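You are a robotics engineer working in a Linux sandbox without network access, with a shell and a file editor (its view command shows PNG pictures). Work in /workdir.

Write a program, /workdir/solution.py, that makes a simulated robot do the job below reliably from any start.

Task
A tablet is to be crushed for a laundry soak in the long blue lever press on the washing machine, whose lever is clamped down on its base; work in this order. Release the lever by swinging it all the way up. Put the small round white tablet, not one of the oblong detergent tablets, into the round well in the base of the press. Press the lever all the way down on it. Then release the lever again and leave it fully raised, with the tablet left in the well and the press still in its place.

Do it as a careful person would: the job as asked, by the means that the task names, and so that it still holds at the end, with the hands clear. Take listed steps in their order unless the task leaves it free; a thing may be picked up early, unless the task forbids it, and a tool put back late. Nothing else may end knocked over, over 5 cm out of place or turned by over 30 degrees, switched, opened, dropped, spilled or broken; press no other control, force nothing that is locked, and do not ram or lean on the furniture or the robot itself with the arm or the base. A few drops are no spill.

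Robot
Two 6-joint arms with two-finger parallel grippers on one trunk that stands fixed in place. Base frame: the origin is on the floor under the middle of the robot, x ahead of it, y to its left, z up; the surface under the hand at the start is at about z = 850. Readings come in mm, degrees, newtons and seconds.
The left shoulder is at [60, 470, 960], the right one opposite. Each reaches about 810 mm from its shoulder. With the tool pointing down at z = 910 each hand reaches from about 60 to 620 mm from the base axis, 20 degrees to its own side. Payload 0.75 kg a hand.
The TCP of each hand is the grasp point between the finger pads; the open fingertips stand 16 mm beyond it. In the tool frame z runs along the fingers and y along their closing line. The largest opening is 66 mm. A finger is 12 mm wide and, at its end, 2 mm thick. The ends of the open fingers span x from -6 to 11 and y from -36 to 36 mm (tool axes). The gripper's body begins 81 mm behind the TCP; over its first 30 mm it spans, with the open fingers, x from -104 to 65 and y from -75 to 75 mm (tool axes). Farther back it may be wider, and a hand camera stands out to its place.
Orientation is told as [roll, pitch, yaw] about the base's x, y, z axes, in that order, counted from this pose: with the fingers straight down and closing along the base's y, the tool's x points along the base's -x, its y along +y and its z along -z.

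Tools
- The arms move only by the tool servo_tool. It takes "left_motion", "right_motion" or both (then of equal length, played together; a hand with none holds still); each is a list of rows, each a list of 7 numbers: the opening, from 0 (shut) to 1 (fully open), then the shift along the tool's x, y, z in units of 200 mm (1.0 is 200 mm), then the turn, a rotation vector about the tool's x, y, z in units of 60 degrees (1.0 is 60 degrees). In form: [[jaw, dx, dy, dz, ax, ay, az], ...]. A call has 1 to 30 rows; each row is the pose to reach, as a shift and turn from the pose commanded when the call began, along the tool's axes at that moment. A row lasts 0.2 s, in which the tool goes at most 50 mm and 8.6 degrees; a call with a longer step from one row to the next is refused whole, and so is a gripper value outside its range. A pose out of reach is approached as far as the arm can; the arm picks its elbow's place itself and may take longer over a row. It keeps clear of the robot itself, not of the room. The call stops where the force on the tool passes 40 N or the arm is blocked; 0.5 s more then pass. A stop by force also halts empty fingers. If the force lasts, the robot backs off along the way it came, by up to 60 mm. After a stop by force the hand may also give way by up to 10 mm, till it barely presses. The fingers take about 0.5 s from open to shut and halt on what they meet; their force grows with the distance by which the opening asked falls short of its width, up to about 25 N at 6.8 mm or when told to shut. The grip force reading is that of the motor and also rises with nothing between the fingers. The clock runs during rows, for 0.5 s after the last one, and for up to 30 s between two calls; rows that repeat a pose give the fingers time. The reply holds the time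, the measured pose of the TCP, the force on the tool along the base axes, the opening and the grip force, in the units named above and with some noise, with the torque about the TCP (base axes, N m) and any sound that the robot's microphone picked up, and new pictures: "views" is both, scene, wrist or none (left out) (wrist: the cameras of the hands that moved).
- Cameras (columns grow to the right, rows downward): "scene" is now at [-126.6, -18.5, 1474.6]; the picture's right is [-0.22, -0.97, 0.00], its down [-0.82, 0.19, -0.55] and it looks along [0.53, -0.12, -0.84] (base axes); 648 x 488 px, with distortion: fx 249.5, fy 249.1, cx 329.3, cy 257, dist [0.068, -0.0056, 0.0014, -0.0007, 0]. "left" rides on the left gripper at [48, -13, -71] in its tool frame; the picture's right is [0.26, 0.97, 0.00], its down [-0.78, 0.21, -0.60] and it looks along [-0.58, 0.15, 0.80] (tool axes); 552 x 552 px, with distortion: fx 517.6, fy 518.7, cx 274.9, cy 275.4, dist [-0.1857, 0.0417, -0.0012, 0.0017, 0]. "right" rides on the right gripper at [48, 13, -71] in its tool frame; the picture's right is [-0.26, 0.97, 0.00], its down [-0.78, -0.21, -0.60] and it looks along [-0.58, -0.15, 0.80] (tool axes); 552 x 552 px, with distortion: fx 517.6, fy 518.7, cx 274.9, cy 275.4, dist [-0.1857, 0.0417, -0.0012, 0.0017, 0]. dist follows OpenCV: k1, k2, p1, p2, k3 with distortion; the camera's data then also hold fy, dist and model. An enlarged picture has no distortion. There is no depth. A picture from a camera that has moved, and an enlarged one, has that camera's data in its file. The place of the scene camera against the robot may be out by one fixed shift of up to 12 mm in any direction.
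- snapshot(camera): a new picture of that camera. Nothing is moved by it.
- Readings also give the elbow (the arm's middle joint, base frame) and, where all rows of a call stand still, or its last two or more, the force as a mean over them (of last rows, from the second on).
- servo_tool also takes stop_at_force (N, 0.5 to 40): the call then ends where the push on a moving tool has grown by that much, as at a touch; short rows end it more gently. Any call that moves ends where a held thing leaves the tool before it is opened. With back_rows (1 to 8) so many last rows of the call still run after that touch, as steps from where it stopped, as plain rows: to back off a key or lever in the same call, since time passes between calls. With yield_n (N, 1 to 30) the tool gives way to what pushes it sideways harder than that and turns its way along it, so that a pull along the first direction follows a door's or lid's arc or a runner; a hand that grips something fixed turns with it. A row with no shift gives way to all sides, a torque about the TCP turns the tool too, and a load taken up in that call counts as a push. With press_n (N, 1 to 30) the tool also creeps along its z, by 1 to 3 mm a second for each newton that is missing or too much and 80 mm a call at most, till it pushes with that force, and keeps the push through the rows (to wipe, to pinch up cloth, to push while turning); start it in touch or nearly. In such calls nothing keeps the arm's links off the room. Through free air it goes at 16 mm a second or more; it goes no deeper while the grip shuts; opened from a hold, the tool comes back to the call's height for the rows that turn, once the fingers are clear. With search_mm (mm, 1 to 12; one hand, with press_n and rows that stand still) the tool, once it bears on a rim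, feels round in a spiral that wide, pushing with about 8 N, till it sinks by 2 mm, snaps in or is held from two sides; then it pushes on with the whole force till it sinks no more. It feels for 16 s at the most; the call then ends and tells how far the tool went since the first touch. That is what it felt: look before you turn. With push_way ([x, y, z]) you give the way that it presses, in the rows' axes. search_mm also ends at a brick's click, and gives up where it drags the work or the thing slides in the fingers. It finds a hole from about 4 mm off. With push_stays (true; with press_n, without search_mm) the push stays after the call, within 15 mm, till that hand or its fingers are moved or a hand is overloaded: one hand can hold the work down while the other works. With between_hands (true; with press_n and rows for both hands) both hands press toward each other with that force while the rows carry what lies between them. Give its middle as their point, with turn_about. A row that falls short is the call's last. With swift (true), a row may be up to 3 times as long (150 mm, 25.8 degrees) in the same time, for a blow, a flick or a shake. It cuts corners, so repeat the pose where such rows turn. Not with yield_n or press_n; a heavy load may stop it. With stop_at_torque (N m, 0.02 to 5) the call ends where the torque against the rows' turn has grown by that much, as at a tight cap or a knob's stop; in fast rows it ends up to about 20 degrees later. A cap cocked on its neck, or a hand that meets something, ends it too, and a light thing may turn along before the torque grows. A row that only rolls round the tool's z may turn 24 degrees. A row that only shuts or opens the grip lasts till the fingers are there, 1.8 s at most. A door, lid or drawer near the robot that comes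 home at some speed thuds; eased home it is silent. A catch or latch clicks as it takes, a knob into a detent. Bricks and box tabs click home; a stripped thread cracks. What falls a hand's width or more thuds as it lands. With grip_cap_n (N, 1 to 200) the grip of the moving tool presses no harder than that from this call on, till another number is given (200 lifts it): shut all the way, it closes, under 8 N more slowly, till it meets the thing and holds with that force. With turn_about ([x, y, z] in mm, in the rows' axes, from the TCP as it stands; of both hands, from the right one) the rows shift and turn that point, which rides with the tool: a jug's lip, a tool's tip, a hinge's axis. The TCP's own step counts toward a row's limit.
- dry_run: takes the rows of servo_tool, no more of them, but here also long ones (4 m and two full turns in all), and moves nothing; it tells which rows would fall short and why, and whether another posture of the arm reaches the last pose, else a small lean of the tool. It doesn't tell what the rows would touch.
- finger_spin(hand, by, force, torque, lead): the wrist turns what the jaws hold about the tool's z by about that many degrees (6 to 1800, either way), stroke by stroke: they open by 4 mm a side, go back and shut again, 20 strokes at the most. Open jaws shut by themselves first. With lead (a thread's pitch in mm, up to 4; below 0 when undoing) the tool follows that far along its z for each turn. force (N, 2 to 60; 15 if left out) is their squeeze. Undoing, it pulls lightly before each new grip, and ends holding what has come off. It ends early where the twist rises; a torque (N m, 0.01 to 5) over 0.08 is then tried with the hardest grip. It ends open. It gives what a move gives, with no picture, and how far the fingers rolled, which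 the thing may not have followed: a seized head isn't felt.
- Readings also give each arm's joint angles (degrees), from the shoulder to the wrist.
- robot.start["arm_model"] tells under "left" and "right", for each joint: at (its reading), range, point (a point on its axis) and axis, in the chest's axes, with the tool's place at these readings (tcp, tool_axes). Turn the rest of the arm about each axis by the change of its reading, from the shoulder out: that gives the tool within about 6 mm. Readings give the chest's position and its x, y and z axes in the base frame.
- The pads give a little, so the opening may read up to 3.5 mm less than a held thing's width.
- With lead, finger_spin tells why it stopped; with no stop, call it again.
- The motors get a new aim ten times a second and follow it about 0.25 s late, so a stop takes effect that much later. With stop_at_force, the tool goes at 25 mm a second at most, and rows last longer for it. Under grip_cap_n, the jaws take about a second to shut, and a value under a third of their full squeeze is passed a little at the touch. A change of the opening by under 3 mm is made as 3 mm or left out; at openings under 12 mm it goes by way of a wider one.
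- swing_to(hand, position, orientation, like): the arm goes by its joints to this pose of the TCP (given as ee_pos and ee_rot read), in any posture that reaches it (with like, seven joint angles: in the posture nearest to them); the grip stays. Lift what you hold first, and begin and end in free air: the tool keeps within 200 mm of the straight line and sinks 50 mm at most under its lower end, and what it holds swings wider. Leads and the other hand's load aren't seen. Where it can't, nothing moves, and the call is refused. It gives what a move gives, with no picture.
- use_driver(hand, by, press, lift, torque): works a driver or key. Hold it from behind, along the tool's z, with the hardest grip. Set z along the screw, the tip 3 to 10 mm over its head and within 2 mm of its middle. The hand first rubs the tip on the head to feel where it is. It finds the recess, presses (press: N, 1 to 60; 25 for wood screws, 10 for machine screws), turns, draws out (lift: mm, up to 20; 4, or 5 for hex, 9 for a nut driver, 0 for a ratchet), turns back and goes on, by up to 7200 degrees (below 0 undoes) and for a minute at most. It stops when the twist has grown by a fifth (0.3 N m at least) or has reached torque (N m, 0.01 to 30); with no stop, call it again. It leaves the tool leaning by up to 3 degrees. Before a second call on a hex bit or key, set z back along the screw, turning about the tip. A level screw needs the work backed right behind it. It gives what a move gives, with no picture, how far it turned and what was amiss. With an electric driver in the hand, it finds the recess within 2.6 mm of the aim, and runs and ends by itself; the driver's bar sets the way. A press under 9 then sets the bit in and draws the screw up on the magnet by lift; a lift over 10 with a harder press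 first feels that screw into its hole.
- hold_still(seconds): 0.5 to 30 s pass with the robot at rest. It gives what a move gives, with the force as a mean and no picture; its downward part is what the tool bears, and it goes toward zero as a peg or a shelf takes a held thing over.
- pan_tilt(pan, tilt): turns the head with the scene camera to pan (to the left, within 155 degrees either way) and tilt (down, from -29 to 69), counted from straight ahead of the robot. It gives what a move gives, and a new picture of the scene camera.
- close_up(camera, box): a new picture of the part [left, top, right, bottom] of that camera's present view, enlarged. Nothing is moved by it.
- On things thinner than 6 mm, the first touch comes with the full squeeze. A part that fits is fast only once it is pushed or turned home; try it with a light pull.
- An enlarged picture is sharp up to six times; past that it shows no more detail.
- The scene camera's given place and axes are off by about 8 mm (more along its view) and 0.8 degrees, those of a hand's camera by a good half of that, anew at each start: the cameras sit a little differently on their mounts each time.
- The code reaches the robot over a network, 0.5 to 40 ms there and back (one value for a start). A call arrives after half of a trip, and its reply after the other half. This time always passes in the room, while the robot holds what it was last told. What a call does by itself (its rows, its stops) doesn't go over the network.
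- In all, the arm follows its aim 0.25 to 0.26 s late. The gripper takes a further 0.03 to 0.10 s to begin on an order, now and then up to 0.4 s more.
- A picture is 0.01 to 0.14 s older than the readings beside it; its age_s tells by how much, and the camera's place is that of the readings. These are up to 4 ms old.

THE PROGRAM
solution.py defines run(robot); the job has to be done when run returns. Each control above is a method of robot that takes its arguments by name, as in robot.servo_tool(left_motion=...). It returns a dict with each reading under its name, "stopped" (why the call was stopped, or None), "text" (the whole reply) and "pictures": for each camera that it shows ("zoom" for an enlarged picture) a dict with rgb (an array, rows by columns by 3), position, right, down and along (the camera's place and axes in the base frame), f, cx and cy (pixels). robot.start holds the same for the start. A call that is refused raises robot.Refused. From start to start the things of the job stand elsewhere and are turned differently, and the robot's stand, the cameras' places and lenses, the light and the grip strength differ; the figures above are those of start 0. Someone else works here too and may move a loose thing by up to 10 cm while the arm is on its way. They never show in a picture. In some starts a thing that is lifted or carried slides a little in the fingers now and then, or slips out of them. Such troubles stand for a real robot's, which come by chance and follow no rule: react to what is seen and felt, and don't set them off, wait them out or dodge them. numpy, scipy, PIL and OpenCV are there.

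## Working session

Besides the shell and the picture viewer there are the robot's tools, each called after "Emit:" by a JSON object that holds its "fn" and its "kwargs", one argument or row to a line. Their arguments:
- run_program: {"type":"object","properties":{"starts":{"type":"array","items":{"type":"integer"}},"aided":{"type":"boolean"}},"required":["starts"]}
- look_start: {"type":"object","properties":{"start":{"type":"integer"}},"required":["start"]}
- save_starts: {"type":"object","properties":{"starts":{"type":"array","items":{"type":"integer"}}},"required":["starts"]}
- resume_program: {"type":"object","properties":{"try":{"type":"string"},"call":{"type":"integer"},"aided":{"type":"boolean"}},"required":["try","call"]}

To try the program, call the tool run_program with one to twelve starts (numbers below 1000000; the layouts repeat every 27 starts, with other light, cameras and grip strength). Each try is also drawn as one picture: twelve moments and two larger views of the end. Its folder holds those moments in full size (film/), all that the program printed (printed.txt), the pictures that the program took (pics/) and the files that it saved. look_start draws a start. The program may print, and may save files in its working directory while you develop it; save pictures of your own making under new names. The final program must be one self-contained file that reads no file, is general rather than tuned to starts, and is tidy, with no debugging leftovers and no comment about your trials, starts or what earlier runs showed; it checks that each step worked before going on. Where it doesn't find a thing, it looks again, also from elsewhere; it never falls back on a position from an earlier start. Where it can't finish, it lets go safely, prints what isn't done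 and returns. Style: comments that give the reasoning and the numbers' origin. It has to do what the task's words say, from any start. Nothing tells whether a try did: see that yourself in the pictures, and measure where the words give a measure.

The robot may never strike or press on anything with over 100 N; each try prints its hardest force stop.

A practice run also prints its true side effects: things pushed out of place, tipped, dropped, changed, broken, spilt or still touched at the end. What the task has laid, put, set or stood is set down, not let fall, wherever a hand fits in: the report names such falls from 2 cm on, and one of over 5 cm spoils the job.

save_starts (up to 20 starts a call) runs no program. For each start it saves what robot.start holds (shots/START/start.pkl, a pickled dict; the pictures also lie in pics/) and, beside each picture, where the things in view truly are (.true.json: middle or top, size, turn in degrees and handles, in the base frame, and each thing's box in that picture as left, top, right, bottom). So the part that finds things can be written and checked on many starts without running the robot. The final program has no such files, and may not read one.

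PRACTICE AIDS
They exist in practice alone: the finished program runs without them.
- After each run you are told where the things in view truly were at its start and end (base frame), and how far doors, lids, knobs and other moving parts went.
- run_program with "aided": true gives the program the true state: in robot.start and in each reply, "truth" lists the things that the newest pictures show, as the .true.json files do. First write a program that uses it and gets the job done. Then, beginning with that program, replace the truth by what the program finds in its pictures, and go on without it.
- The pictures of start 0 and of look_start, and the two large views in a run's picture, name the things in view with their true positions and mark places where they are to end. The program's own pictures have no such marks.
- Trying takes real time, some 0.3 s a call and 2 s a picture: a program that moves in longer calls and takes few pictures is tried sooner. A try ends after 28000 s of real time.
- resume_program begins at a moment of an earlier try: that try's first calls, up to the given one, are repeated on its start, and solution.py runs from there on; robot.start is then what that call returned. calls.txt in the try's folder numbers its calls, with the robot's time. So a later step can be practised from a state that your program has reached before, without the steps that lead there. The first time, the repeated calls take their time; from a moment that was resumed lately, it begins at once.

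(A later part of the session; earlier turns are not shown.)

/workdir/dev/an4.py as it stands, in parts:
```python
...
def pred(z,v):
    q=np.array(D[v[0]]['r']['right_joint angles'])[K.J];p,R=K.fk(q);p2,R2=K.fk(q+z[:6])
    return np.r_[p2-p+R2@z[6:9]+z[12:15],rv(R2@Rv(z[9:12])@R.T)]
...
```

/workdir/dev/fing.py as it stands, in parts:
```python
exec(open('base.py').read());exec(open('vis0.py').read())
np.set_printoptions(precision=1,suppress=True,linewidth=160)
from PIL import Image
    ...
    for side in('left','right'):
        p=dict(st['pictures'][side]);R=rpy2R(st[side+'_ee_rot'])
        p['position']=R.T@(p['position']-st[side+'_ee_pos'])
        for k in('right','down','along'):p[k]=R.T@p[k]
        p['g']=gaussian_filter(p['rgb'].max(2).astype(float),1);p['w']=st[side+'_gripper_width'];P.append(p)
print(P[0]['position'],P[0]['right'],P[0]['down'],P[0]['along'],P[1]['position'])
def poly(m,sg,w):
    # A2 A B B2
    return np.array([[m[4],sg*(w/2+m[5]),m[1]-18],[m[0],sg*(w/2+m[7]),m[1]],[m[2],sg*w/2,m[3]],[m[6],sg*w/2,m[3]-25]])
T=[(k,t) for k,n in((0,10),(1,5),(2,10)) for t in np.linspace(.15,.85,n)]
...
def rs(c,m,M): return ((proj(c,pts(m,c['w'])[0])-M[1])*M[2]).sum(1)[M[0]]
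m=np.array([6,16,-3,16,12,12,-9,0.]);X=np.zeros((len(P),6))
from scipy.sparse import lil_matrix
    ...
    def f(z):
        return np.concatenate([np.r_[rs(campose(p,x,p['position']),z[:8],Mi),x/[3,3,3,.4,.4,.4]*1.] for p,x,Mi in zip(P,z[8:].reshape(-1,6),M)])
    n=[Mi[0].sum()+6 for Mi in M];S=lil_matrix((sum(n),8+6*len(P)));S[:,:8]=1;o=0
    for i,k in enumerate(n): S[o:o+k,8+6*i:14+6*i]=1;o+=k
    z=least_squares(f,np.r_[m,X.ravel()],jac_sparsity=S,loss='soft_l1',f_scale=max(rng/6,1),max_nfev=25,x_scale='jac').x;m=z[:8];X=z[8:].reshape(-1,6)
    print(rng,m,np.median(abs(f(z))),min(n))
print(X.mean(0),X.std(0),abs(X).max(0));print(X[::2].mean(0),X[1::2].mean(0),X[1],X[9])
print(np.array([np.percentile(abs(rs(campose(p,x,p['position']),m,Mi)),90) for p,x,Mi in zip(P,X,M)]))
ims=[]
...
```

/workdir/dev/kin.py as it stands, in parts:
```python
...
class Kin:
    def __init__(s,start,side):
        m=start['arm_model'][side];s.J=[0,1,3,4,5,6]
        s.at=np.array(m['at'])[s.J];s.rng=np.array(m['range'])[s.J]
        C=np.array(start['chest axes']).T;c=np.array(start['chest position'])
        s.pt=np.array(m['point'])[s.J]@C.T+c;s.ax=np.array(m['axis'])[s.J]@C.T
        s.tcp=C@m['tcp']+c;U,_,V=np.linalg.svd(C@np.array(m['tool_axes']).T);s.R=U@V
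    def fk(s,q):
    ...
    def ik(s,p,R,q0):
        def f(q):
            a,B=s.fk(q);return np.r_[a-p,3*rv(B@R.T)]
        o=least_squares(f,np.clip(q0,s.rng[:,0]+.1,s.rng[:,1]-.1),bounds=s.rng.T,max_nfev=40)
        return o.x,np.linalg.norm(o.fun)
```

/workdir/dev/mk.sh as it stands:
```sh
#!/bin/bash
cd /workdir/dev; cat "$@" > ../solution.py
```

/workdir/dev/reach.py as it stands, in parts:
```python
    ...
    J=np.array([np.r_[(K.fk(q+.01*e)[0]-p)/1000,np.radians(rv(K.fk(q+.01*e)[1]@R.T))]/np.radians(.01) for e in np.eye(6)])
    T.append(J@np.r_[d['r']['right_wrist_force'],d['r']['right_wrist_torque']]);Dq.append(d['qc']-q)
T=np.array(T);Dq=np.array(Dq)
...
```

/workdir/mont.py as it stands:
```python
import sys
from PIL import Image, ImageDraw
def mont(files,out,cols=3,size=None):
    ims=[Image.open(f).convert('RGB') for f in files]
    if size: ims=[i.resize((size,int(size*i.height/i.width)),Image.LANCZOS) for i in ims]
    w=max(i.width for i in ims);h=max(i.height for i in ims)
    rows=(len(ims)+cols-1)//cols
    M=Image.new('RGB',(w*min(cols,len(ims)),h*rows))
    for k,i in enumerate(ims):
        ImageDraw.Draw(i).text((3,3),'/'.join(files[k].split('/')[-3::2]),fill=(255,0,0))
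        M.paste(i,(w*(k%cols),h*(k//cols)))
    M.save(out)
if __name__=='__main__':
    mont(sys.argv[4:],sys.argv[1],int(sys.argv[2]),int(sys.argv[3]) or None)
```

View /tmp/m.png

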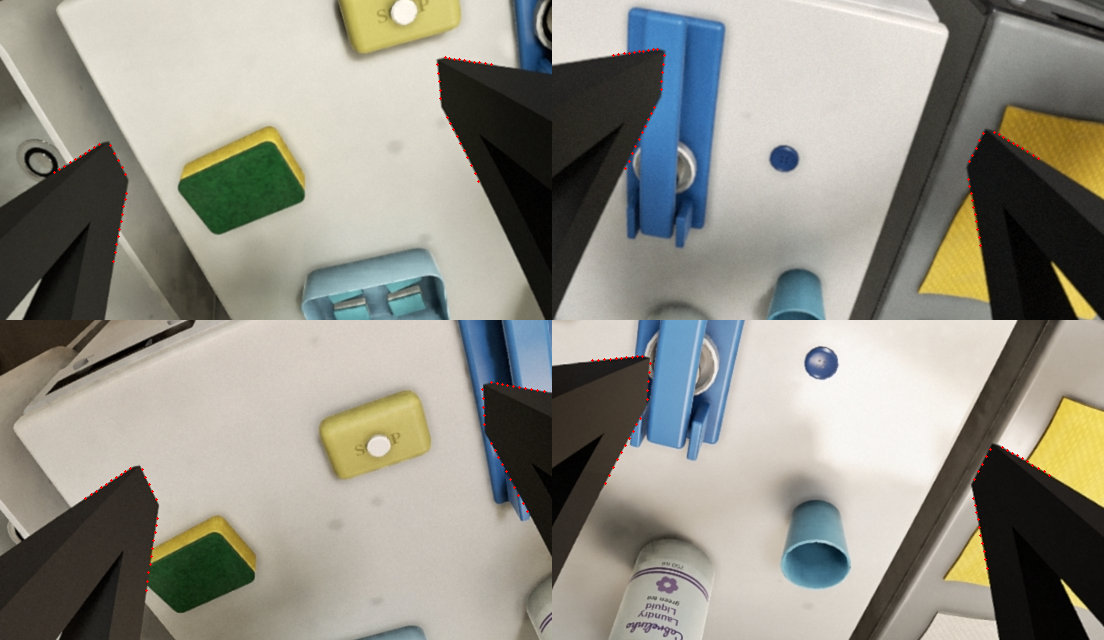

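```bash
cd /workdir/dev; python3 - <<'E'
s=open('fing.py').read()
s=s.replace("return np.array([[m[4],sg*(w/2+m[5]),m[1]-18],[m[0],sg*(w/2+m[7]),m[1]],[m[2],sg*w/2,m[3]],[m[6],sg*w/2,m[3]-25]])",
"near=sg==np.sign(w);w=abs(w);a=m[2:6] if near else m[6:10]\n    return np.array([[a[0],sg*(w/2+a[1]),-2],[a[2],sg*(w/2+a[3]),16],[m[0],sg*w/2,16],[m[1],sg*w/2,-9]])")
s=s.replace("p['w']=st[side+'_gripper_width']","p['w']=st[side+'_gripper_width']*(1 if side=='right' else -1)")
s=s.replace("m=np.array([6,16,-3,16,12,12,-9,0.])","m=np.array([-2.5,-7,12.5,5.4,8.2,0,12.5,5.4,8.2,0.])")
s=s.replace("z[:8]","z[:10]").replace("z[8:]","z[10:]").replace("8+6*","10+6*").replace("14+6*","16+6*").replace("S[:,:8]","S[:,:10]").replace("[3,3,3,.4,.4,.4]*1.","[3.5,3,4.5,.3,.3,.3]*.7").replace("max_nfev=25","max_nfev=40")
s=s.replace("precision=1","precision=2")
s=s[:s.index("print(np.array([np.perc")]
open('fing2.py','w').write(s)
E
time python3 fing2.py
```

```text
[ 47.85 -12.14 -70.88] [0.26 0.97 0.  ] [-0.78  0.21 -0.6 ] [-0.58  0.15  0.8 ] [ 48.75  12.07 -70.75]
40 [-2.15 -7.04  6.94 20.3   8.63 -0.43 15.29 -3.09  8.96 -1.14] 0.5186268811710062 35
25 [-2.19 -6.56  9.76 11.92  7.85  0.16 12.81  4.98  8.07  0.02] 0.350136612271103 38
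12 [-2.45 -6.7  11.59  7.02  7.81  0.09 12.11  6.9   8.08 -0.03] 0.18410375031625884 37
6 [-2.45 -6.66 11.56  6.97  7.77  0.1  12.1   6.76  8.06 -0.03] 0.14843256894178783 39
4 [-2.47 -6.68 11.63  6.78  7.77  0.09 12.12  6.62  8.05 -0.03] 0.14003583745913595 36
[ 0.01  0.2  -2.23 -0.08 -0.02  0.07] [3.53 2.8  5.21 1.06 0.22 0.57] [ 8.74  6.02 17.16  2.09  0.51  3.52]
[ 0.64  1.96 -2.9   0.84  0.01  0.02] [-0.62 -1.56 -1.56 -1.   -0.04  0.12] [ 0.36 -1.15 -3.19 -1.5   0.14  0.2 ] [  3.76   0.16 -10.36  -1.21   0.12  -0.04]
real	0m36.416s
user	0m32.944s
sys	0m0.270s
```

```bash
cd /workdir/dev; cat > p1_geo.py <<'E'
import cv2
import numpy as np
from scipy.ndimage import gaussian_filter, map_coordinates
from scipy.optimize import least_squares

# ------------------------------------------------------------------ geometry
# Millimetres and degrees throughout. A pose is (position, rotation matrix).

UP = np.array([0.0, 0.0, 1.0])
TOOL_DOWN = np.diag([-1.0, 1.0, -1.0])      # the tool's axes at roll = pitch = yaw = 0
TOP_Z = 850.0                               # top of the washing machine


class Trouble(Exception):
    """A step that can't be finished; the text says what isn't done."""


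def turn(x=0.0, y=0.0, z=0.0):
    """Rotation matrix of a rotation vector."""
    return cv2.Rodrigues(np.radians([x, y, z]))[0]


def rotvec(rot):
    return np.degrees(cv2.Rodrigues(np.ascontiguousarray(rot))[0].ravel())


def unit(v):
    return v / np.maximum(np.linalg.norm(v, axis=-1, keepdims=True), 1e-9)


def from_rpy(rpy):
    return turn(z=rpy[2]) @ turn(y=rpy[1]) @ turn(x=rpy[0]) @ TOOL_DOWN


def to_rpy(rot):
    m = rot @ TOOL_DOWN
    return np.degrees([np.arctan2(m[2, 1], m[2, 2]), -np.arcsin(m[2, 0]), np.arctan2(m[1, 0], m[0, 0])])


def leaning(tilt, heading):
    """Tool axes with the fingers `tilt` off straight down, pointing toward `heading`.

    The jaws close level and the camera is on the upper side, from where it
    looks down past the fingertips at the work.
    """
    return turn(z=heading) @ turn(y=-tilt) @ TOOL_DOWN @ turn(z=180)


class Camera:
    """A picture with its lens and a pose (columns of `axes`: right, down, along)."""

    def __init__(self, picture, position=None, axes=None):
        self.picture = picture
        self.position = np.array(picture["position"], float) if position is None else position
        self.axes = np.column_stack([picture[k] for k in ("right", "down", "along")]) if axes is None else axes
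        self.focal = np.array([picture["f"], picture.get("fy", picture["f"])], float)
        self.centre = np.array([picture["cx"], picture["cy"]], float)
        self.dist = np.array(picture.get("dist", np.zeros(5)), float)

    def nudged(self, error, about=None):
        """The camera shifted by error[:3] and turned by error[3:] about a point (its own place)."""
        about = self.position if about is None else about
        rot = turn(*error[3:])
        return Camera(self.picture, about + rot @ (self.position - about) + error[:3], rot @ self.axes)

    def within(self, origin, rot):
        """The same camera, told in the frame that has this pose."""
        return Camera(self.picture, (self.position - origin) @ rot, rot.T @ self.axes)

    def project(self, points):
        local = (np.atleast_2d(points) - self.position) @ self.axes
        x, y = (local[:, :2] / np.maximum(local[:, 2:], 1.0)).T
        k1, k2, p1, p2, k3 = self.dist
        r2 = x * x + y * y
        k = 1 + r2 * (k1 + r2 * (k2 + r2 * k3))
        bent = np.column_stack([x * k + 2 * p1 * x * y + p2 * (r2 + 2 * x * x),
                                y * k + p1 * (r2 + 2 * y * y) + 2 * p2 * x * y])
        return bent * self.focal + self.centre

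    def on_level(self, pixels, z):
        """The points at height z that these pixels show."""
        bent = (np.atleast_2d(pixels).astype(float) - self.centre) / self.focal
        flat = cv2.undistortPoints(bent[:, None], np.eye(3), self.dist)[:, 0]
        rays = np.column_stack([flat, np.ones(len(flat))]) @ self.axes.T
        return self.position + rays * ((z - self.position[2]) / np.minimum(rays[:, 2:], -1e-3))


def sample(image, pixels, outside=np.nan):
    return map_coordinates(image, [pixels[..., 1], pixels[..., 0]], order=1, cval=outside)


def find_steps(image, pixels, normals, reach, least, allowed):
    """Seek along each normal, within `reach` pixels, the steepest rise of `image`.

    allowed(before, after) gets the pixels 4 px either side of each candidate.
    Returns which normals met a rise of `least` per pixel, and where.
    """
    offsets = np.arange(-reach - 1, reach + 1.5)
    line = pixels[:, None] + normals[:, None] * offsets[:, None]
    slope = np.nan_to_num(np.gradient(sample(image, line), axis=1))
    side = 4 * normals[:, None]
    score = np.where(allowed(line - side, line + side), slope, 0)
    best = score[:, 1:-1].argmax(axis=1) + 1
    rows = np.arange(len(best))
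    a, b, c = slope[rows, best - 1], slope[rows, best], slope[rows, best + 1]
    found = (score[rows, best] > least) & (b >= a) & (b >= c)
    peak = offsets[best] + 0.5 * (a - c) / np.minimum(a - 2 * b + c, -1e-6)
    return found, pixels + normals * peak[:, None]

E
cat > p2_arm.py <<'E'

# ------------------------------------------------------------------ the arms

FULL_OPEN = 66.0
# Friction makes each joint rest short of its command: command minus reading
# after moving down and after moving up, measured with slow staircase moves.
LAG_DOWN = np.array([-0.2, -2.2, -0.5, -0.2, -0.3, -0.2])
LAG_UP = np.array([0.2, 0.2, 0.4, 0.2, 0.3, 0.2])
# Outline of a fingertip as the hand camera sees it: tool x, distance outward
# from the gripping face, tool z (fitted to pictures of the open hand).
FINGER_OUTLINE = np.array([[11.9, 6.7, -2.0], [7.9, 0.0, 16.0], [-2.5, 0.0, 16.0], [-6.7, 0.0, -9.0]])
FINGERTIP = np.array([2.7, 0.0, 16.0])      # middle of that outline's end


class Arm:
    """One arm, driven in joint space so that its friction can be allowed for.

    `offset` is the estimate of true minus read joint angles; the poses given
    to and returned by this class are true ones.
    """

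    JOINTS = [0, 1, 3, 4, 5, 6]             # the third of the seven readings is a dummy

    def __init__(self, robot, side):
        self.robot, self.side = robot, side
        self.sign = 1 if side == "left" else -1
        model = robot.start["arm_model"][side]
        chest = np.array(robot.start["chest axes"]).T
        origin = np.array(robot.start["chest position"])
        self.at = np.array(model["at"])[self.JOINTS]
        self.limits = np.array(model["range"])[self.JOINTS].T + [[4], [-4]]
        self.points = np.array(model["point"])[self.JOINTS] @ chest.T + origin
        self.axes = unit(np.array(model["axis"])[self.JOINTS] @ chest.T)
        self.tcp = chest @ model["tcp"] + origin
        u, _, vt = np.linalg.svd(chest @ np.array(model["tool_axes"]).T)
        self.tool = u @ vt
        self.shoulder = self.points[1]
        self.offset = np.zeros(6)
        self.opening = FULL_OPEN
        self.read(robot.start)
        self.lag = (LAG_DOWN + LAG_UP) / 2
        self.command = self.q + self.lag
        self.mount = Camera(robot.start["pictures"][side]).within(*self.forward(self.q))

    def read(self, reply):
        """Take in a reply. The tool's pose is told more finely than the joints, so they are refined by it."""
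        self.reply = reply
        rough = np.array(reply[self.side + "_joint angles"])[self.JOINTS]
        told = np.array(reply[self.side + "_ee_pos"]), from_rpy(reply[self.side + "_ee_rot"])
        self.q = self.inverse(*told, rough, bounded=False)[0]
        self.width = reply[self.side + "_gripper_width"]
        self.force = np.array(reply[self.side + "_wrist_force"], float)

    def forward(self, q, jacobian=False):
        rot, shift, axes, points = np.eye(3), np.zeros(3), [], []
        for axis, point, angle in zip(self.axes, self.points, q - self.at):
            axes.append(rot @ axis)
            points.append(rot @ point + shift)
            rot = rot @ turn(*(axis * angle))
            shift = points[-1] - rot @ point
        tcp = rot @ self.tcp + shift
        if not jacobian:
            return tcp, rot @ self.tool
        return tcp, rot @ self.tool, np.hstack([np.radians(np.cross(axes, tcp - np.array(points))), axes]).T

    def inverse(self, position, rot, q, bounded=True):
        """Joint angles near q for a pose, and by how much they miss it (a degree counts as 2 mm)."""
        weight = np.array([1, 1, 1, 2, 2, 2.0])
        for _ in range(40):
            now, now_rot, jac = self.forward(q, jacobian=True)
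            miss = np.r_[position - now, rotvec(rot @ now_rot.T)] * weight
            jac = jac * weight[:, None]
            step = np.linalg.solve(jac.T @ jac + 0.02 * np.eye(6), jac.T @ miss)
            if np.abs(step).max() < 0.005:
                break
            q = q + step * min(1, 15 / np.abs(step).max())
            if bounded:
                q = np.clip(q, *self.limits)
        return q, np.linalg.norm(miss)

    def joints_for(self, position, rot, near=None):
        """Joint readings at which the tool truly has this pose, and the miss."""
        q, miss = self.inverse(np.asarray(position, float), rot, (self.q if near is None else near) + self.offset)
        return q - self.offset, miss

    @property
    def pose(self):
        return self.forward(self.q + self.offset)

    def camera(self, picture, offset=None):
        position, rot = self.forward(self.q + (self.offset if offset is None else offset))
        return Camera(picture, position + rot @ self.mount.position, rot @ self.mount.axes)

    def snapshot(self):
        """A picture with fresh readings beside it, since the joints creep at rest."""
        self.send([self.command], views="wrist")
        return self.reply["pictures"][self.side]

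    def send(self, commands, **options):
        """Play joint commands as rows. False if the robot stopped the call."""
        path = []
        for q in commands:
            last = path[-1] if path else self.command
            (p0, r0), (p1, r1) = self.forward(last), self.forward(q)
            parts = int(max(np.linalg.norm(p1 - p0) / 45, np.linalg.norm(rotvec(r1 @ r0.T)) / 7.5)) + 1
            path += [last + (q - last) * k / parts for k in range(1, parts + 1)]
        for first in range(0, len(path), 30):
            chunk = path[first:first + 30]
            p0, r0 = self.forward(self.command)
            rows = [[self.opening / FULL_OPEN, *((p - p0) @ r0 / 200), *(rotvec(r0.T @ r) / 60)]
                    for p, r in map(self.forward, chunk)]
            self.read(self.robot.servo_tool(**{self.side + "_motion": np.array(rows).tolist()}, **options))
            if self.reply["stopped"]:
                print(f"{self.side} arm stopped: {self.reply['stopped']}")
                self.command = self.q + (LAG_DOWN + LAG_UP) / 2
                return False
            self.command = chunk[-1]
        return True

    def follow(self, poses, **options):
        """Pass through true poses, one a row, each joint led by the lag that its direction of travel needs."""
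        q, lag, commands = self.q, self.command - self.q, []
        for position, rot in poses:
            ahead, miss = self.joints_for(position, rot, q)
            if miss > 6:
                raise Trouble(f"the {self.side} hand can't reach {np.round(position)}")
            # A tenth of the dead zone's travel is enough to call it a reversal.
            lag = np.clip(lag + 10 * (ahead - q), LAG_DOWN, LAG_UP)
            commands.append(ahead + lag)
            q = ahead
        return self.send(commands + commands[-1:], **options)

    def go(self, position, rot=None, step=20.0, **options):
        """Straight move, `step` mm a row."""
        p0, r0 = self.pose
        swing = np.zeros(3) if rot is None else rotvec(rot @ r0.T)
        rows = int(max(np.linalg.norm(position - p0) / step, np.linalg.norm(swing) / 5)) + 1
        return self.follow([(p0 + (position - p0) * k, turn(*(swing * k)) @ r0)
                            for k in np.arange(1, rows + 1) / rows], **options)

    def settle(self, position, rot, within=1.0, tries=6):
        """Trim the pose by the readings. A joint that must reverse gets most of its dead zone at once."""
        goal = self.joints_for(position, rot)[0]
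        middle, half = (LAG_UP + LAG_DOWN) / 2, (LAG_UP - LAG_DOWN) / 2
        for _ in range(tries):
            if np.linalg.norm(self.pose[0] - position) < within:
                return True
            error, lag = goal - self.q, self.command - self.q
            way = np.sign(error) * (np.abs(error) > 0.05)
            lag = np.where(way * (lag - middle) < 0.7 * half * np.abs(way), middle + 0.7 * half * way, lag)
            lag = np.clip(lag, middle - 1.3 * half - 0.3, middle + 1.3 * half + 0.3)
            if not self.send([goal + lag] * 2):
                break
        return np.linalg.norm(self.pose[0] - position) < within

    def jaws(self, opening, rows=4, **options):
        self.opening = float(np.clip(opening, 0, FULL_OPEN))
        return self.send([self.command] * rows, **options)

    def swing(self, q):
        """Joint move through free air. Its goal is absolute, so the commanded pose is known again after it."""
        position, rot = self.forward(q)
        self.read(self.robot.swing_to(hand=self.side, position=position.tolist(), orientation=to_rpy(rot).tolist(),
                                      like=np.insert(q, 2, 0.0).tolist()))
        self.command = q

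    def finger_lines(self, width):
        """Points on the outline of both fingertips, and the outline's direction at them."""
        points, ways = [], []
        for side in (-1, 1):
            corners = (FINGER_OUTLINE + [0, width / 2, 0]) * [1, side, 1]
            for a, b, count in zip(corners, corners[1:], (10, 5, 10)):
                points += [a + (b - a) * t for t in np.linspace(0.15, 0.85, count)]
                ways += [side * (b - a)] * count
        return np.array(points), np.array(ways)

    def find_mount(self, pictures):
        """Measure where the camera sits against the fingertips, from pictures of the open hand.

        The mount is off by several millimetres, more than the tablet is
        thick. The fingers are black in every picture, so the brightest of all
        shows them against something light.
        """
        bright = gaussian_filter(np.max([p["rgb"].max(axis=2) for p in pictures], axis=0).astype(float), 1)
        points, ways = self.finger_lines(self.width)
        error, spread = np.zeros(6), np.array([3.5, 3.0, 5.0, 0.3, 0.3, 0.3])
        for reach in (50, 25, 12, 6):
            camera = self.mount.nudged(error)
            pixels = camera.project(points)
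            normals = unit(camera.project(points + 0.01 * ways) - pixels) @ [[0, 1], [-1, 0]]
            found, edges = find_steps(bright, pixels, normals, reach, 6,
                                      lambda a, b: (sample(bright, a) < 105) & (sample(bright, b) > 90))

            def misfit(e):
                return np.r_[((self.mount.nudged(e).project(points) - edges) * normals).sum(axis=1)[found], e / spread]

            error = least_squares(misfit, error, loss="soft_l1", f_scale=reach / 6).x
        fitting = (np.abs(misfit(error)[:-6]) < 2).sum()
        if fitting >= 35:
            self.mount = self.mount.nudged(error)
        return fitting >= 35

    def finger_mask(self, shape):
        """Where the fingers cover the picture, with 6 px to spare."""
        mask = np.zeros(shape, np.uint8)
        for side in (-1, 1):
            root = [[24, 0, -40], [24, 28, -40], [-14, 0, -50], [-14, 28, -50]]
            corners = (np.vstack([FINGER_OUTLINE, root]) + [0, self.width / 2, 0]) * [1, side, 1]
            between = np.vstack([corners[[1, 2]].repeat(4, axis=0) * (1 - t) + np.tile(corners[4:], (2, 1)) * t
                                 for t in (0.3, 0.5, 0.7)])
            pixels = self.mount.project(np.vstack([corners[:4], between]))
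            cv2.fillConvexPoly(mask, cv2.convexHull(np.clip(pixels, -3000, 3000).astype(np.int32)), 1)
        return cv2.dilate(mask, np.ones((13, 13), np.uint8)).astype(float)

E
cat > p3_press.py <<'E'

# ------------------------------------------------------------------ the press
# Its frame: origin on the machine's top under the middle of the base, x toward
# the hinge, z up. The sizes come from edge fits to pictures from all sides.

HINGE = np.array([80.0, 0.0, 36.0])
WELL = np.array([30.0, 0.0, 13.0])          # middle of the well's floor
RIM_RADIUS, RIM_Z = 27.3, 19.0              # outer top edge of the steel ring
LEVER_TRAVEL = 100.0                        # from clamped down to its upper stop
LEVER = 1                                   # its place in press_parts


def press_parts(angle):
    """Base, lever and the two cheeks as rounded boxes: middle, half sizes, rounding, axes."""
    flat, swung = np.eye(3), turn(y=angle)
    return [(np.array([0, 0, 5.0]), np.array([100, 37.5, 5.0]), 3.5, flat),
            (HINGE + swung @ [-90, 0, 1.0], np.array([100.3, 15, 5.2]), 3.5, swung),
            (np.array([78, 22.4, 26.0]), np.array([17.5, 3.7, 18]), 2.0, flat),
            (np.array([78, -22.4, 26.0]), np.array([17.5, 3.7, 18]), 2.0, flat)]


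def crosses(eye, points, part):
    """Whether the lines of sight through these points meet a box."""
    middle, half, _, axes = part
    start, ways = (eye - middle) @ axes, (points - eye) @ axes + 1e-9
    a, b = (-half - start) / ways, (half - start) / ways
    return np.minimum(a, b).max(axis=1) < np.maximum(a, b).min(axis=1)


def contour_marks(eye, parts):
    """Marks, 4 mm apart, on the box edges that bound each part as seen from `eye`: part, edge's axis, place."""
    marks = []
    for index, (middle, half, rounding, axes) in enumerate(parts):
        local, core = (eye - middle) @ axes, half - rounding
        for axis in range(3):
            i, j = (axis + 1) % 3, (axis + 2) % 3
            count = max(1, int(core[axis] / 2))
            for si, sj in ((-1, -1), (-1, 1), (1, -1), (1, 1)):
                if (si * local[i] > core[i]) != (sj * local[j] > core[j]):
                    place = np.zeros((count, 3))
                    place[:, i], place[:, j], place[:, axis] = si, sj, (2 * np.arange(count) + 1) / count - 1
                    marks += [(index, axis, *p) for p in place]
    return np.array(marks)


def contour(eye, parts, marks):
    """The points where lines of sight graze the rounded edges at these marks, and the outward normals."""
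    index, axis = marks[:, :2].astype(int).T
    middle, half, rounding, axes = (np.array(column)[index] for column in zip(*parts))
    core = middle + np.einsum("nij,nj->ni", axes, marks[:, 2:] * (half - rounding[:, None]))
    normals = unit(np.cross(axes[np.arange(len(axis)), :, axis], core - eye))
    normals *= np.sign((normals * (core - middle)).sum(axis=1))[:, None]
    return core + rounding[:, None] * normals, normals


def balanced(rgb):
    """The picture with its colour cast taken out, by its light grey parts."""
    rgb = rgb.astype(float)
    high, low = rgb.max(axis=2), rgb.min(axis=2)
    grey = (high > 110) & (high < 250) & (high - low < 0.2 * high)
    if grey.sum() < 500:
        return rgb
    cast = np.median(rgb[grey], axis=0)
    return rgb * cast.mean() / cast


def blueness(rgb):
    rgb = balanced(rgb)
    return gaussian_filter(rgb[..., 2] - rgb[..., 0], 1)


class PressEdges:
    """The edges of the press that one picture shows: its outline, and the far half of the well's rim."""

    def __init__(self, camera, angle, blue, hidden, reach):
        eye, parts = camera.position, press_parts(angle)
        marks = contour_marks(eye, parts)
        points, outward = contour(eye, parts, marks)
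        free = np.ones(len(marks), bool)
        for index, part in enumerate(parts):
            free &= (marks[:, 0] == index) | ~crosses(eye, points + 1.5 * outward, part)
        around = np.radians(np.arange(0, 360, 8))
        spokes = np.column_stack([np.cos(around), np.sin(around), 0 * around])
        rim = [WELL[0], 0, RIM_Z] + RIM_RADIUS * spokes
        far = ((rim - eye) * spokes).sum(axis=1) > 0
        for part in parts[1:]:
            far &= ~crosses(eye, rim + 1.5 * spokes, part) & ~crosses(eye, rim - 1.5 * spokes, part)
        across = unit(np.cross(np.cross(UP, spokes), rim - eye))
        inward = -across * np.sign((across * spokes).sum(axis=1))[:, None]     # from blue to steel
        self.marks, self.rim = marks[free], rim[far]
        points, outward = np.vstack([points[free], rim[far]]), np.vstack([outward[free], inward[far]])
        pixels = camera.project(points)
        self.normals = unit(camera.project(points + 0.5 * outward) - pixels)
        self.expected = (sample(hidden, pixels) == 0) & ((points - eye) @ camera.axes[:, 2] > 20)

        def blue_to_other(inside, outside):
            return ((sample(blue, inside) > 22) & (sample(blue, outside) < 28)
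                    & (sample(hidden, inside) == 0) & (sample(hidden, outside) == 0))

        self.found, self.edges = find_steps(-blue, pixels, self.normals, reach, 5, blue_to_other)
        self.found &= self.expected
        self.on_lever = np.r_[self.marks[:, 0] == LEVER, np.zeros(len(self.rim), bool)]

    def misfit(self, camera, angle):
        """Pixels from each edge of the model to the one found; 0 where none was."""
        points = np.vstack([contour(camera.position, press_parts(angle), self.marks)[0], self.rim])
        return np.where(self.found, ((camera.project(points) - self.edges) * self.normals).sum(axis=1), 0)


class World:
    """A Kalman estimate of the press's place and of the errors of the robot's own readings.

    Every look at the press refines both, so a hand that has looked at it from
    close by knows its fingertips against the press to about a millimetre.
    """

    PRESS, SCENE = slice(0, 3), slice(3, 9)                 # x, y, heading; shift and turn of the scene camera
    OFFSETS = {"left": slice(9, 15), "right": slice(15, 21)}
    # What the robot's data sheet allows the scene camera, and joint offsets
    # that give the hands its few millimetres and 2 to 6 degrees.
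    SPREAD = np.array([30, 30, 10] + [10, 10, 10, 0.8, 0.8, 0.8] + [0.7, 0.7, 1.0, 2.5, 2.5, 3.0] * 2)
    # What constant offsets leave unexplained in a single look.
    LOOK_SPREAD = np.array([0.7, 0.7, 0.7, 0.3, 0.3, 0.3])

    def __init__(self, robot, arms):
        self.robot, self.arms = robot, arms
        self.state = np.zeros(21)
        self.covariance = np.diag(self.SPREAD ** 2)
        self.angle = 0.0

    def frame(self, state=None):
        x, y, heading = (self.state if state is None else state)[self.PRESS]
        return np.array([x, y, TOP_Z]), turn(z=heading)

    def place(self, point):
        """A point of the press in the base frame."""
        origin, rot = self.frame()
        return origin + rot @ point

    def scene_camera(self, picture, state=None):
        return Camera(picture).nudged((self.state if state is None else state)[self.SCENE])

    def loosen(self, shift, heading):
        """Allow for the press having moved since the last look."""
        self.covariance[self.PRESS, self.PRESS] += np.diag([shift ** 2, shift ** 2, heading ** 2])

    def update(self, picture, arm=None, angle_spread=1.0, reaches=(40, 24, 12, 6, 4)):
        """Fit the press in a hand's picture, or with no arm in a scene picture. False if it doesn't fit."""
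        blue = blueness(picture["rgb"])
        hidden = arm.finger_mask(blue.shape) if arm else np.zeros(blue.shape)
        prior = np.r_[self.state, np.zeros(6), self.angle]
        covariance = np.diag(np.r_[np.zeros(21), self.LOOK_SPREAD * (1 if arm else 0.1), angle_spread] ** 2)
        covariance[:21, :21] = self.covariance
        root = np.linalg.cholesky(covariance)
        about = arm.pose[0] if arm else None

        def unpack(z):
            s = prior + root @ z
            camera = arm.camera(picture, s[self.OFFSETS[arm.side]]) if arm else self.scene_camera(picture, s)
            return camera.nudged(s[21:27], about).within(*self.frame(s)), s[27]

        z = np.zeros(len(prior))
        for reach in reaches:
            edges = PressEdges(*unpack(z), blue, hidden, reach)
            noise = reach / 5
            for _ in range(4):                              # Gauss-Newton with Cauchy weights
                misfit = edges.misfit(*unpack(z))
                jac = np.column_stack([(edges.misfit(*unpack(z + 1e-3 * e)) - misfit) / 1e-3 for e in np.eye(len(z))])
                weight = 1 / (noise ** 2 + misfit ** 2)
                information = jac.T @ (jac * weight[:, None]) + np.eye(len(z))
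                z = z - np.linalg.solve(information, jac.T @ (weight * misfit) + z)
        fitting = edges.found & (np.abs(edges.misfit(*unpack(z))) < 1.5)
        self.debug = unpack(z), edges, fitting, z
        if fitting.sum() < max(30, 0.55 * edges.expected.sum()) or z @ z > 60:
            return False
        result = prior + root @ z
        self.state, self.angle = result[:21], result[27]
        self.covariance = (root @ np.linalg.solve(information, root.T))[:21, :21]
        for side, hand in self.arms.items():
            hand.offset = self.state[self.OFFSETS[side]]
        return True

    def zoom(self, points, margin):
        """An enlarged scene picture round these points of the room."""
        height, width = self.overview["rgb"].shape[:2]
        pixels = self.scene_camera(self.overview).project(points)
        low, high = pixels.min(axis=0) - margin, pixels.max(axis=0) + margin
        box = np.clip(np.r_[low, high], 0, [width, height, width, height])
        return self.robot.close_up(camera="scene", box=[int(v) for v in box])["pictures"]["zoom"]

E
cat > dbg.py <<'E'

import pickle
from PIL import Image
np.set_printoptions(precision=1,suppress=True,linewidth=200)
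CNT=[0]
def dbg_fit(W,tag,ok=None):
    (cam,ang),edges,fit,z=W.debug
    im=cam.picture['rgb'].copy()
    pts=np.vstack([contour(cam.position,press_parts(ang),edges.marks)[0],edges.rim])
    for (u,v),f,e in zip(cam.project(pts),fit,edges.expected):
        if abs(u)<3000 and abs(v)<3000: cv2.circle(im,(round(u),round(v)),2,(0,255,0) if f else (255,0,0) if e else (255,255,0),-1)
    CNT[0]+=1;Image.fromarray(im).save(f'fit_{CNT[0]:02d}_{tag}.png')
    print(f'FIT {tag} ok={ok} {fit.sum()}/{edges.expected.sum()} zz={z@z:.0f} ang={ang:.1f} press={W.state[:3]} L={W.state[9:15]} R={W.state[15:21]}')
def rep(a,tag,W=None,goal=None):
    p,R=a.pose
    s=f'{tag} t={a.reply["time"]} p={p}'
    if goal is not None: s+=f' err={p-goal}'
    print(s+f' lag={a.command-a.q} F={a.force} T={a.reply[a.side+"_wrist_torque"]} w={a.width} g={a.reply[a.side+"_gripper_force"]}', [l for l in a.reply['text'].split('\n') if 'sound' in l or 'heard' in l or 'click' in l] or '')
E
cat > e4.py <<'E'
PARK=np.array([25,-10,85,0,75,-140.])
def run(robot):
    arms={s:Arm(robot,s) for s in('left','right')};W=World(robot,arms)
    W.overview=robot.pan_tilt(pan=0,tilt=45)['pictures']['scene']
    for s,a in arms.items():
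        a.swing(PARK);rep(a,'park')
        print(a.find_mount([robot.start['pictures'][s],a.snapshot()]),a.mount.position)
    T={t['name']:t for t in robot.start['truth'] if 'centre' in t}
    W.state[:3]=T['pill crusher']['centre'][:2]+[0]
    ok=W.update(W.zoom([W.place([x,y,z]) for x in(-110,110) for y in(-40,40) for z in(0,45)],15));dbg_fit(W,'scene',ok)
    a=arms['right'];R=leaning(40,0)
    a.go(W.place([-40,-60,230]),leaning(30,10));rep(a,'via')
    p=W.place([-20,0,170]);a.go(p,R);rep(a,'view',goal=p)
    ok=W.update(a.snapshot(),a);dbg_fit(W,'view',ok)
    def grip(th,r=165):
        return W.place(HINGE+turn(y=th)@[-r,0,1]),leaning(20+.6*th,W.state[2])
    p,R=grip(0);pp=p-60*R[:,2]
    a.go(pp,R);rep(a,'pre',goal=pp);a.settle(pp,R);rep(a,'pre',goal=pp)
    ok=W.update(a.snapshot(),a);dbg_fit(W,'pre',ok)
    p,R=grip(0);a.go(p,R,step=10);rep(a,'at',goal=p);a.settle(p,R);rep(a,'at',goal=p)
    ok=W.update(a.snapshot(),a);dbg_fit(W,'at',ok)
    a.jaws(0,views='wrist');rep(a,'grip',goal=p)
    for th in range(3,22,3):
        a.follow([grip(th-1.5),grip(th)],views='wrist' if th%6==0 else 'none');rep(a,f'th{th}',goal=grip(th)[0])
    for th in range(30,61,10):
        a.follow([grip(t) for t in np.linspace(th-8,th,4)],views='wrist');rep(a,f'th{th}',goal=grip(th)[0])
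    a.jaws(66,views='wrist');rep(a,'open')
    robot.hold_still(seconds=2);a.snapshot()
E
./mk.sh p1_geo.py p2_arm.py p3_press.py dbg.py e4.py
```

```text
(no output)
```

Emit:
{"fn": "run_program", "kwargs": {
  "starts": [0],
  "aided": true
}}

```text
start 0: the program ran to its end; ended at 51 s after 35 calls; force stops 0; side effects: none; picture: runs/008_start0/film.png
truly, at the start (base frame, mm): crusher lever middle [396.0, 0.0, 885.0], turned to 0.0 degrees (shut -100.0, open 0.0); tablet middle [389.0, -120.0, 879.0], turned 90.0 degrees; pill crusher top [429.0, 0.0, 863.0], turned -90.0 degrees; gall soap bar middle [389.0, -120.0, 863.0], turned 90.0 degrees; button middle [409.0, 100.0, 852.0], turned 90.0 degrees; pill crusher middle [399.0, 0.0, 872.0], turned -90.0 degrees; sponge middle [500.0, -280.0, 866.0]; washing machine program dial middle [299.0, -65.0, 776.0], turned to -0.0 degrees (shut 0.0, open 315.0); washing machine power button middle [307.0, -220.0, 760.0], slid to -0.0 (shut 0.0, open 2.0); washing machine soap drawer middle [390.0, 116.0, 770.0], slid to 0.0 (shut 0.0, open 200.0); bottle cap middle [659.0, 20.0, 1063.0], turned -90.0 degrees; dosing cup middle [559.0, 140.0, 880.0], turned 90.0 degrees; washing machine start button middle [307.0, -325.0, 760.0], slid to -0.0 (shut 0.0, open 2.0); tumble dryer start button middle [287.0, 305.0, 760.0], slid to -0.0 (shut 0.0, open 2.0)
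truly, at the end (base frame, mm): crusher lever middle [437.0, 1.0, 885.0], turned to 0.0 degrees (shut -100.0, open 0.0); tablet middle [389.0, -120.0, 879.0], turned 90.0 degrees; pill crusher top [469.0, 8.0, 863.0], turned -79.0 degrees; pill crusher middle [440.0, 2.0, 872.0], turned -79.0 degrees; button middle [409.0, 100.0, 852.0], turned 90.0 degrees; gall soap bar middle [389.0, -120.0, 863.0], turned 90.0 degrees; dosing cup middle [559.0, 140.0, 880.0], turned 90.0 degrees; washing machine program dial middle [299.0, -65.0, 776.0], turned to -0.0 degrees (shut 0.0, open 315.0); washing machine soap drawer middle [390.0, 116.0, 770.0], slid to 0.0 (shut 0.0, open 200.0); bottle cap middle [659.0, 20.0, 1063.0], turned -90.0 degrees; laundry liquid bottle middle [659.0, 20.0, 959.0], turned -90.0 degrees; cleaning cloth middle [468.0, 402.0, 853.0], its own corners [[579.0, 288.0, 854.0], [584.0, 505.0, 853.0], [364.0, 512.0, 854.0], [359.0, 294.0, 853.0]], 100% lying open; sponge middle [500.0, -280.0, 866.0]; tablet tub middle [679.0, -200.0, 872.0], turned 90.0 degrees; detergent tablet middle [700.0, -170.0, 861.0], turned 96.0 degrees; detergent tablet middle [700.0, -230.0, 861.0], turned 90.0 degrees
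truly, parts that move: crusher lever turns from -100 (shut) to 0 (open) degrees: 0 at the start, -0.4 to 0 on the way, 0 at the end; washing machine program dial turns from 0 (shut) to 315 (open) degrees: -0 at the start, -0 to -0 on the way, -0 at the end; washing machine power button slides from 0 (shut) to 2 (open) mm: -0 at the start, -0 to -0 on the way, -0 at the end; washing machine soap drawer slides from 0 (shut) to 200 (open) mm: 0 at the start, 0 to 0 on the way, 0 at the end; washing machine start button slides from 0 (shut) to 2 (open) mm: -0 at the start, -0 to -0 on the way, -0 at the end; tumble dryer start button slides from 0 (shut) to 2 (open) mm: -0 at the start, -0 to -0 on the way, -0 at the end; spray bottle trigger turns from 0 (shut) to 20 (open) degrees: -0 at the start, -0 to -0 on the way, -0 at the end; washing machine door turns from 0 (shut) to 130 (open) degrees: 0 at the start, 0 to 0 on the way, 0 at the end
0.21, 0.01, -0.04] w=66.0 g=0.0 
FIT pre ok=True 43/44 zz=2 ang=-0.0 press=[401.1   1.4  -0.3] L=[0. 0. 0. 0. 0. 0.] R=[-0.1 -0.  -0.1 -1.5 -0.3  3.5]
at t=23.9 p=[314.7   0.6 881.5] err=[-1.4 -1.2 -5.5] lag=[-0.3 -0.4  0.4 -0.2 -0.6  0. ] F=[0.6 2.5 5.5] T=[-0.23, 0.16, -0.12] w=66.0 g=0.1 
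at t=27.6 p=[315.3   1.3 886.9] err=[-0.8 -0.6 -0.1] lag=[-0.3 -0.1 -0.5 -0.   0.1 -0.2] F=[-2.6 -3.6  4.9] T=[-0.2, -0.05, -0.04] w=66.0 g=0.0 
FIT at ok=True 40/40 zz=2 ang=-0.1 press=[400.7   1.6  -0.4] L=[0. 0. 0. 0. 0. 0.] R=[-0.1  0.1 -0.3 -1.5 -0.1  3.5]
grip t=30.5 p=[314.8   1.4 885. ] err=[-1.3 -0.4 -2. ] lag=[-0.2 -0.3 -0.6 -0.2  0.2 -0.1] F=[ -4.8 -11.6   0.8] T=[0.49, 0.02, 0.13] w=27.6 g=24.5 
th3 t=31.7 p=[313.   -0.3 884.8] err=[ -3.   -2.5 -10.8] lag=[ 0.  -3.  -0.2 -0.3  0.4  0. ] F=[ 8.8 18.6 -6.6] T=[0.44, 0.17, 0.1] w=27.6 g=25.1 
th6 t=32.8 p=[313.9  -1.2 889.8] err=[ -2.9  -3.4 -14.5] lag=[ 0.2 -3.4 -0.6 -0.8  0.2  0.2] F=[  5.1  10.1 -10.6] T=[0.4, 0.24, 0.07] w=27.6 g=25.2 
th9 t=34.0 p=[315.9  -0.9 899.7] err=[ -2.   -3.1 -13.1] lag=[ 0.3 -3.3 -0.9 -0.7  0.2 -0. ] F=[  2.3   2.  -12.6] T=[0.38, 0.23, 0.06] w=27.6 g=25.4 
th12 t=35.1 p=[317.5  -0.9 906.1] err=[ -2.1  -3.  -15.2] lag=[ 0.2 -3.5 -0.9 -0.7  0.1  0.1] F=[  2.2   1.7 -13.6] T=[0.4, 0.25, 0.04] w=27.6 g=24.6 
th15 t=36.2 p=[320.3  -0.4 916.9] err=[ -1.3  -2.6 -12.8] lag=[ 0.3 -3.3 -0.8 -0.7  0.2  0.3] F=[ 6.2 13.4 -8.8] T=[-0.06, 0.32, -0.09] w=27.6 g=25.1 
th18 t=37.4 p=[321.8   0.  922.8] err=[ -2.3  -2.1 -15.2] lag=[ 0.2 -3.6 -0.7 -0.9  0.   0.2] F=[  3.8   5.3 -11.8] T=[0.21, 0.32, 0.08] w=27.6 g=24.6 
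th21 t=38.5 p=[323.8   1.  932.4] err=[ -3.3  -1.1 -13.7] lag=[ 0.  -3.4 -0.8 -0.7  0.1  0.1] F=[  2.    3.2 -11.2] T=[0.26, 0.11, 0.19] w=27.6 g=25.3 
th30 t=40.0 p=[335.4   1.1 953.8] err=[ -2.9  -0.9 -15.6] lag=[ 0.1 -3.5 -0.8 -0.9  0.1  0.4] F=[  2.6   5.7 -10.7] T=[0.14, 0.27, 0.09] w=27.6 g=24.8 
th40 t=41.6 p=[352.3   1.2 976.9] err=[ -2.7  -0.8 -15.9] lag=[-0.2 -3.7 -0.4 -1.3 -0.3  0.3] F=[ 3.6 14.7 -8.6] T=[-0.17, 0.49, -0.17] w=27.0 g=25.0 
th50 t=43.1 p=[373.1   1.1 995.1] err=[ -2.4  -0.7 -18. ] lag=[-0.2 -1.  -1.1 -1.3 -0.3 -0.1] F=[ -7.5 -18.6  -6.8] T=[-0.15, 0.62, -0.25] w=27.0 g=24.8 
th60 t=44.7 p=[ 396.     1.7 1012. ] err=[ -3.1   0.1 -17.4] lag=[-0.2 -1.  -0.8 -1.7 -0.5  0.1] F=[ -8.2 -22.5  -6.9] T=[0.0, 0.67, -0.18] w=27.0 g=25.5 
open t=47.4 p=[ 394.5    1.  1009. ] lag=[-0.2 -1.  -0.9 -2.4 -0.7  0. ] F=[ -4.6 -12.8  -4.2] T=[0.26, 0.02, 0.21] w=66.0 g=0.1
```

```bash
cd /workdir; head -12 runs/008_start0/printed.txt | cut -c1-220; python3 mont.py /tmp/m.png 4 400 runs/008_start0/fit_0[1-4]*.png runs/008_start0/film/{07,09,10,11}*.png
```

```text
park t=4.5 p=[ 423.3  298.6 1158.8] lag=[-0.4 -1.7  0.1  0.2 -0.3 -0.6] F=[14.3 -7.4 11.2] T=[0.09, 0.32, 0.01] w=66.0 g=0.1 
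True [ 47.7 -11.1 -71.4]
park t=8.4 p=[ 424.1 -299.5 1156.4] lag=[-0.2 -1.9 -0.   0.2 -0.3 -0.2] F=[12.8  7.7  9.6] T=[-0.23, 0.24, -0.07] w=66.0 g=0.1 
True [ 49.4  10.7 -73.8]
FIT scene ok=True 167/168 zz=6 ang=-0.1 press=[403.8  -4.7  -0.4] L=[0. 0. 0. 0. 0. 0.] R=[0. 0. 0. 0. 0. 0.]
via t=13.0 p=[ 362.6  -64.  1075.9] lag=[ 0.2 -0.3 -0.4 -0.5 -0.1 -0.1] F=[ -7.3 -17.5  -8.3] T=[0.32, -0.01, 0.1] w=66.0 g=0.1 
view t=14.8 p=[ 383.6   -5.8 1012.8] err=[-0.2 -1.3 -7.2] lag=[ 0.3 -0.2 -1.  -0.5  0.4  0.4] F=[ -7.4 -21.   -4.4] T=[0.19, 0.11, 0.12] w=66.0 g=0.1 
FIT view ok=True 147/161 zz=2 ang=0.6 press=[402.    1.5  -0.1] L=[0. 0. 0. 0. 0. 0.] R=[-0.3 -0.1 -0.2 -1.3 -0.5  3.2]
pre t=17.8 p=[294.    2.5 937.2] err=[-2.5  0.7 -6.2] lag=[-0.1 -0.4  0.3  0.2 -0.2 -0.3] F=[0.9 0.9 4.2] T=[-0.02, -0.11, 0.06] w=66.0 g=0.1 
pre t=20.6 p=[296.1   1.2 943.3] err=[-0.4 -0.5 -0.1] lag=[ 0.1 -2.8 -0.4 -0.3 -0.5  0.1] F=[ 1.5  2.5 -7.2] T=[-0.21, 0.01, -0.04] w=66.0 g=0.0 
FIT pre ok=True 43/44 zz=2 ang=-0.0 press=[401.1   1.4  -0.3] L=[0. 0. 0. 0. 0. 0.] R=[-0.1 -0.  -0.1 -1.5 -0.3  3.5]
at t=23.9 p=[314.7   0.6 881.5] err=[-1.4 -1.2 -5.5] lag=[-0.3 -0.4  0.4 -0.2 -0.6  0. ] F=[0.6 2.5 5.5] T=[-0.23, 0.16, -0.12] w=66.0 g=0.1 
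```

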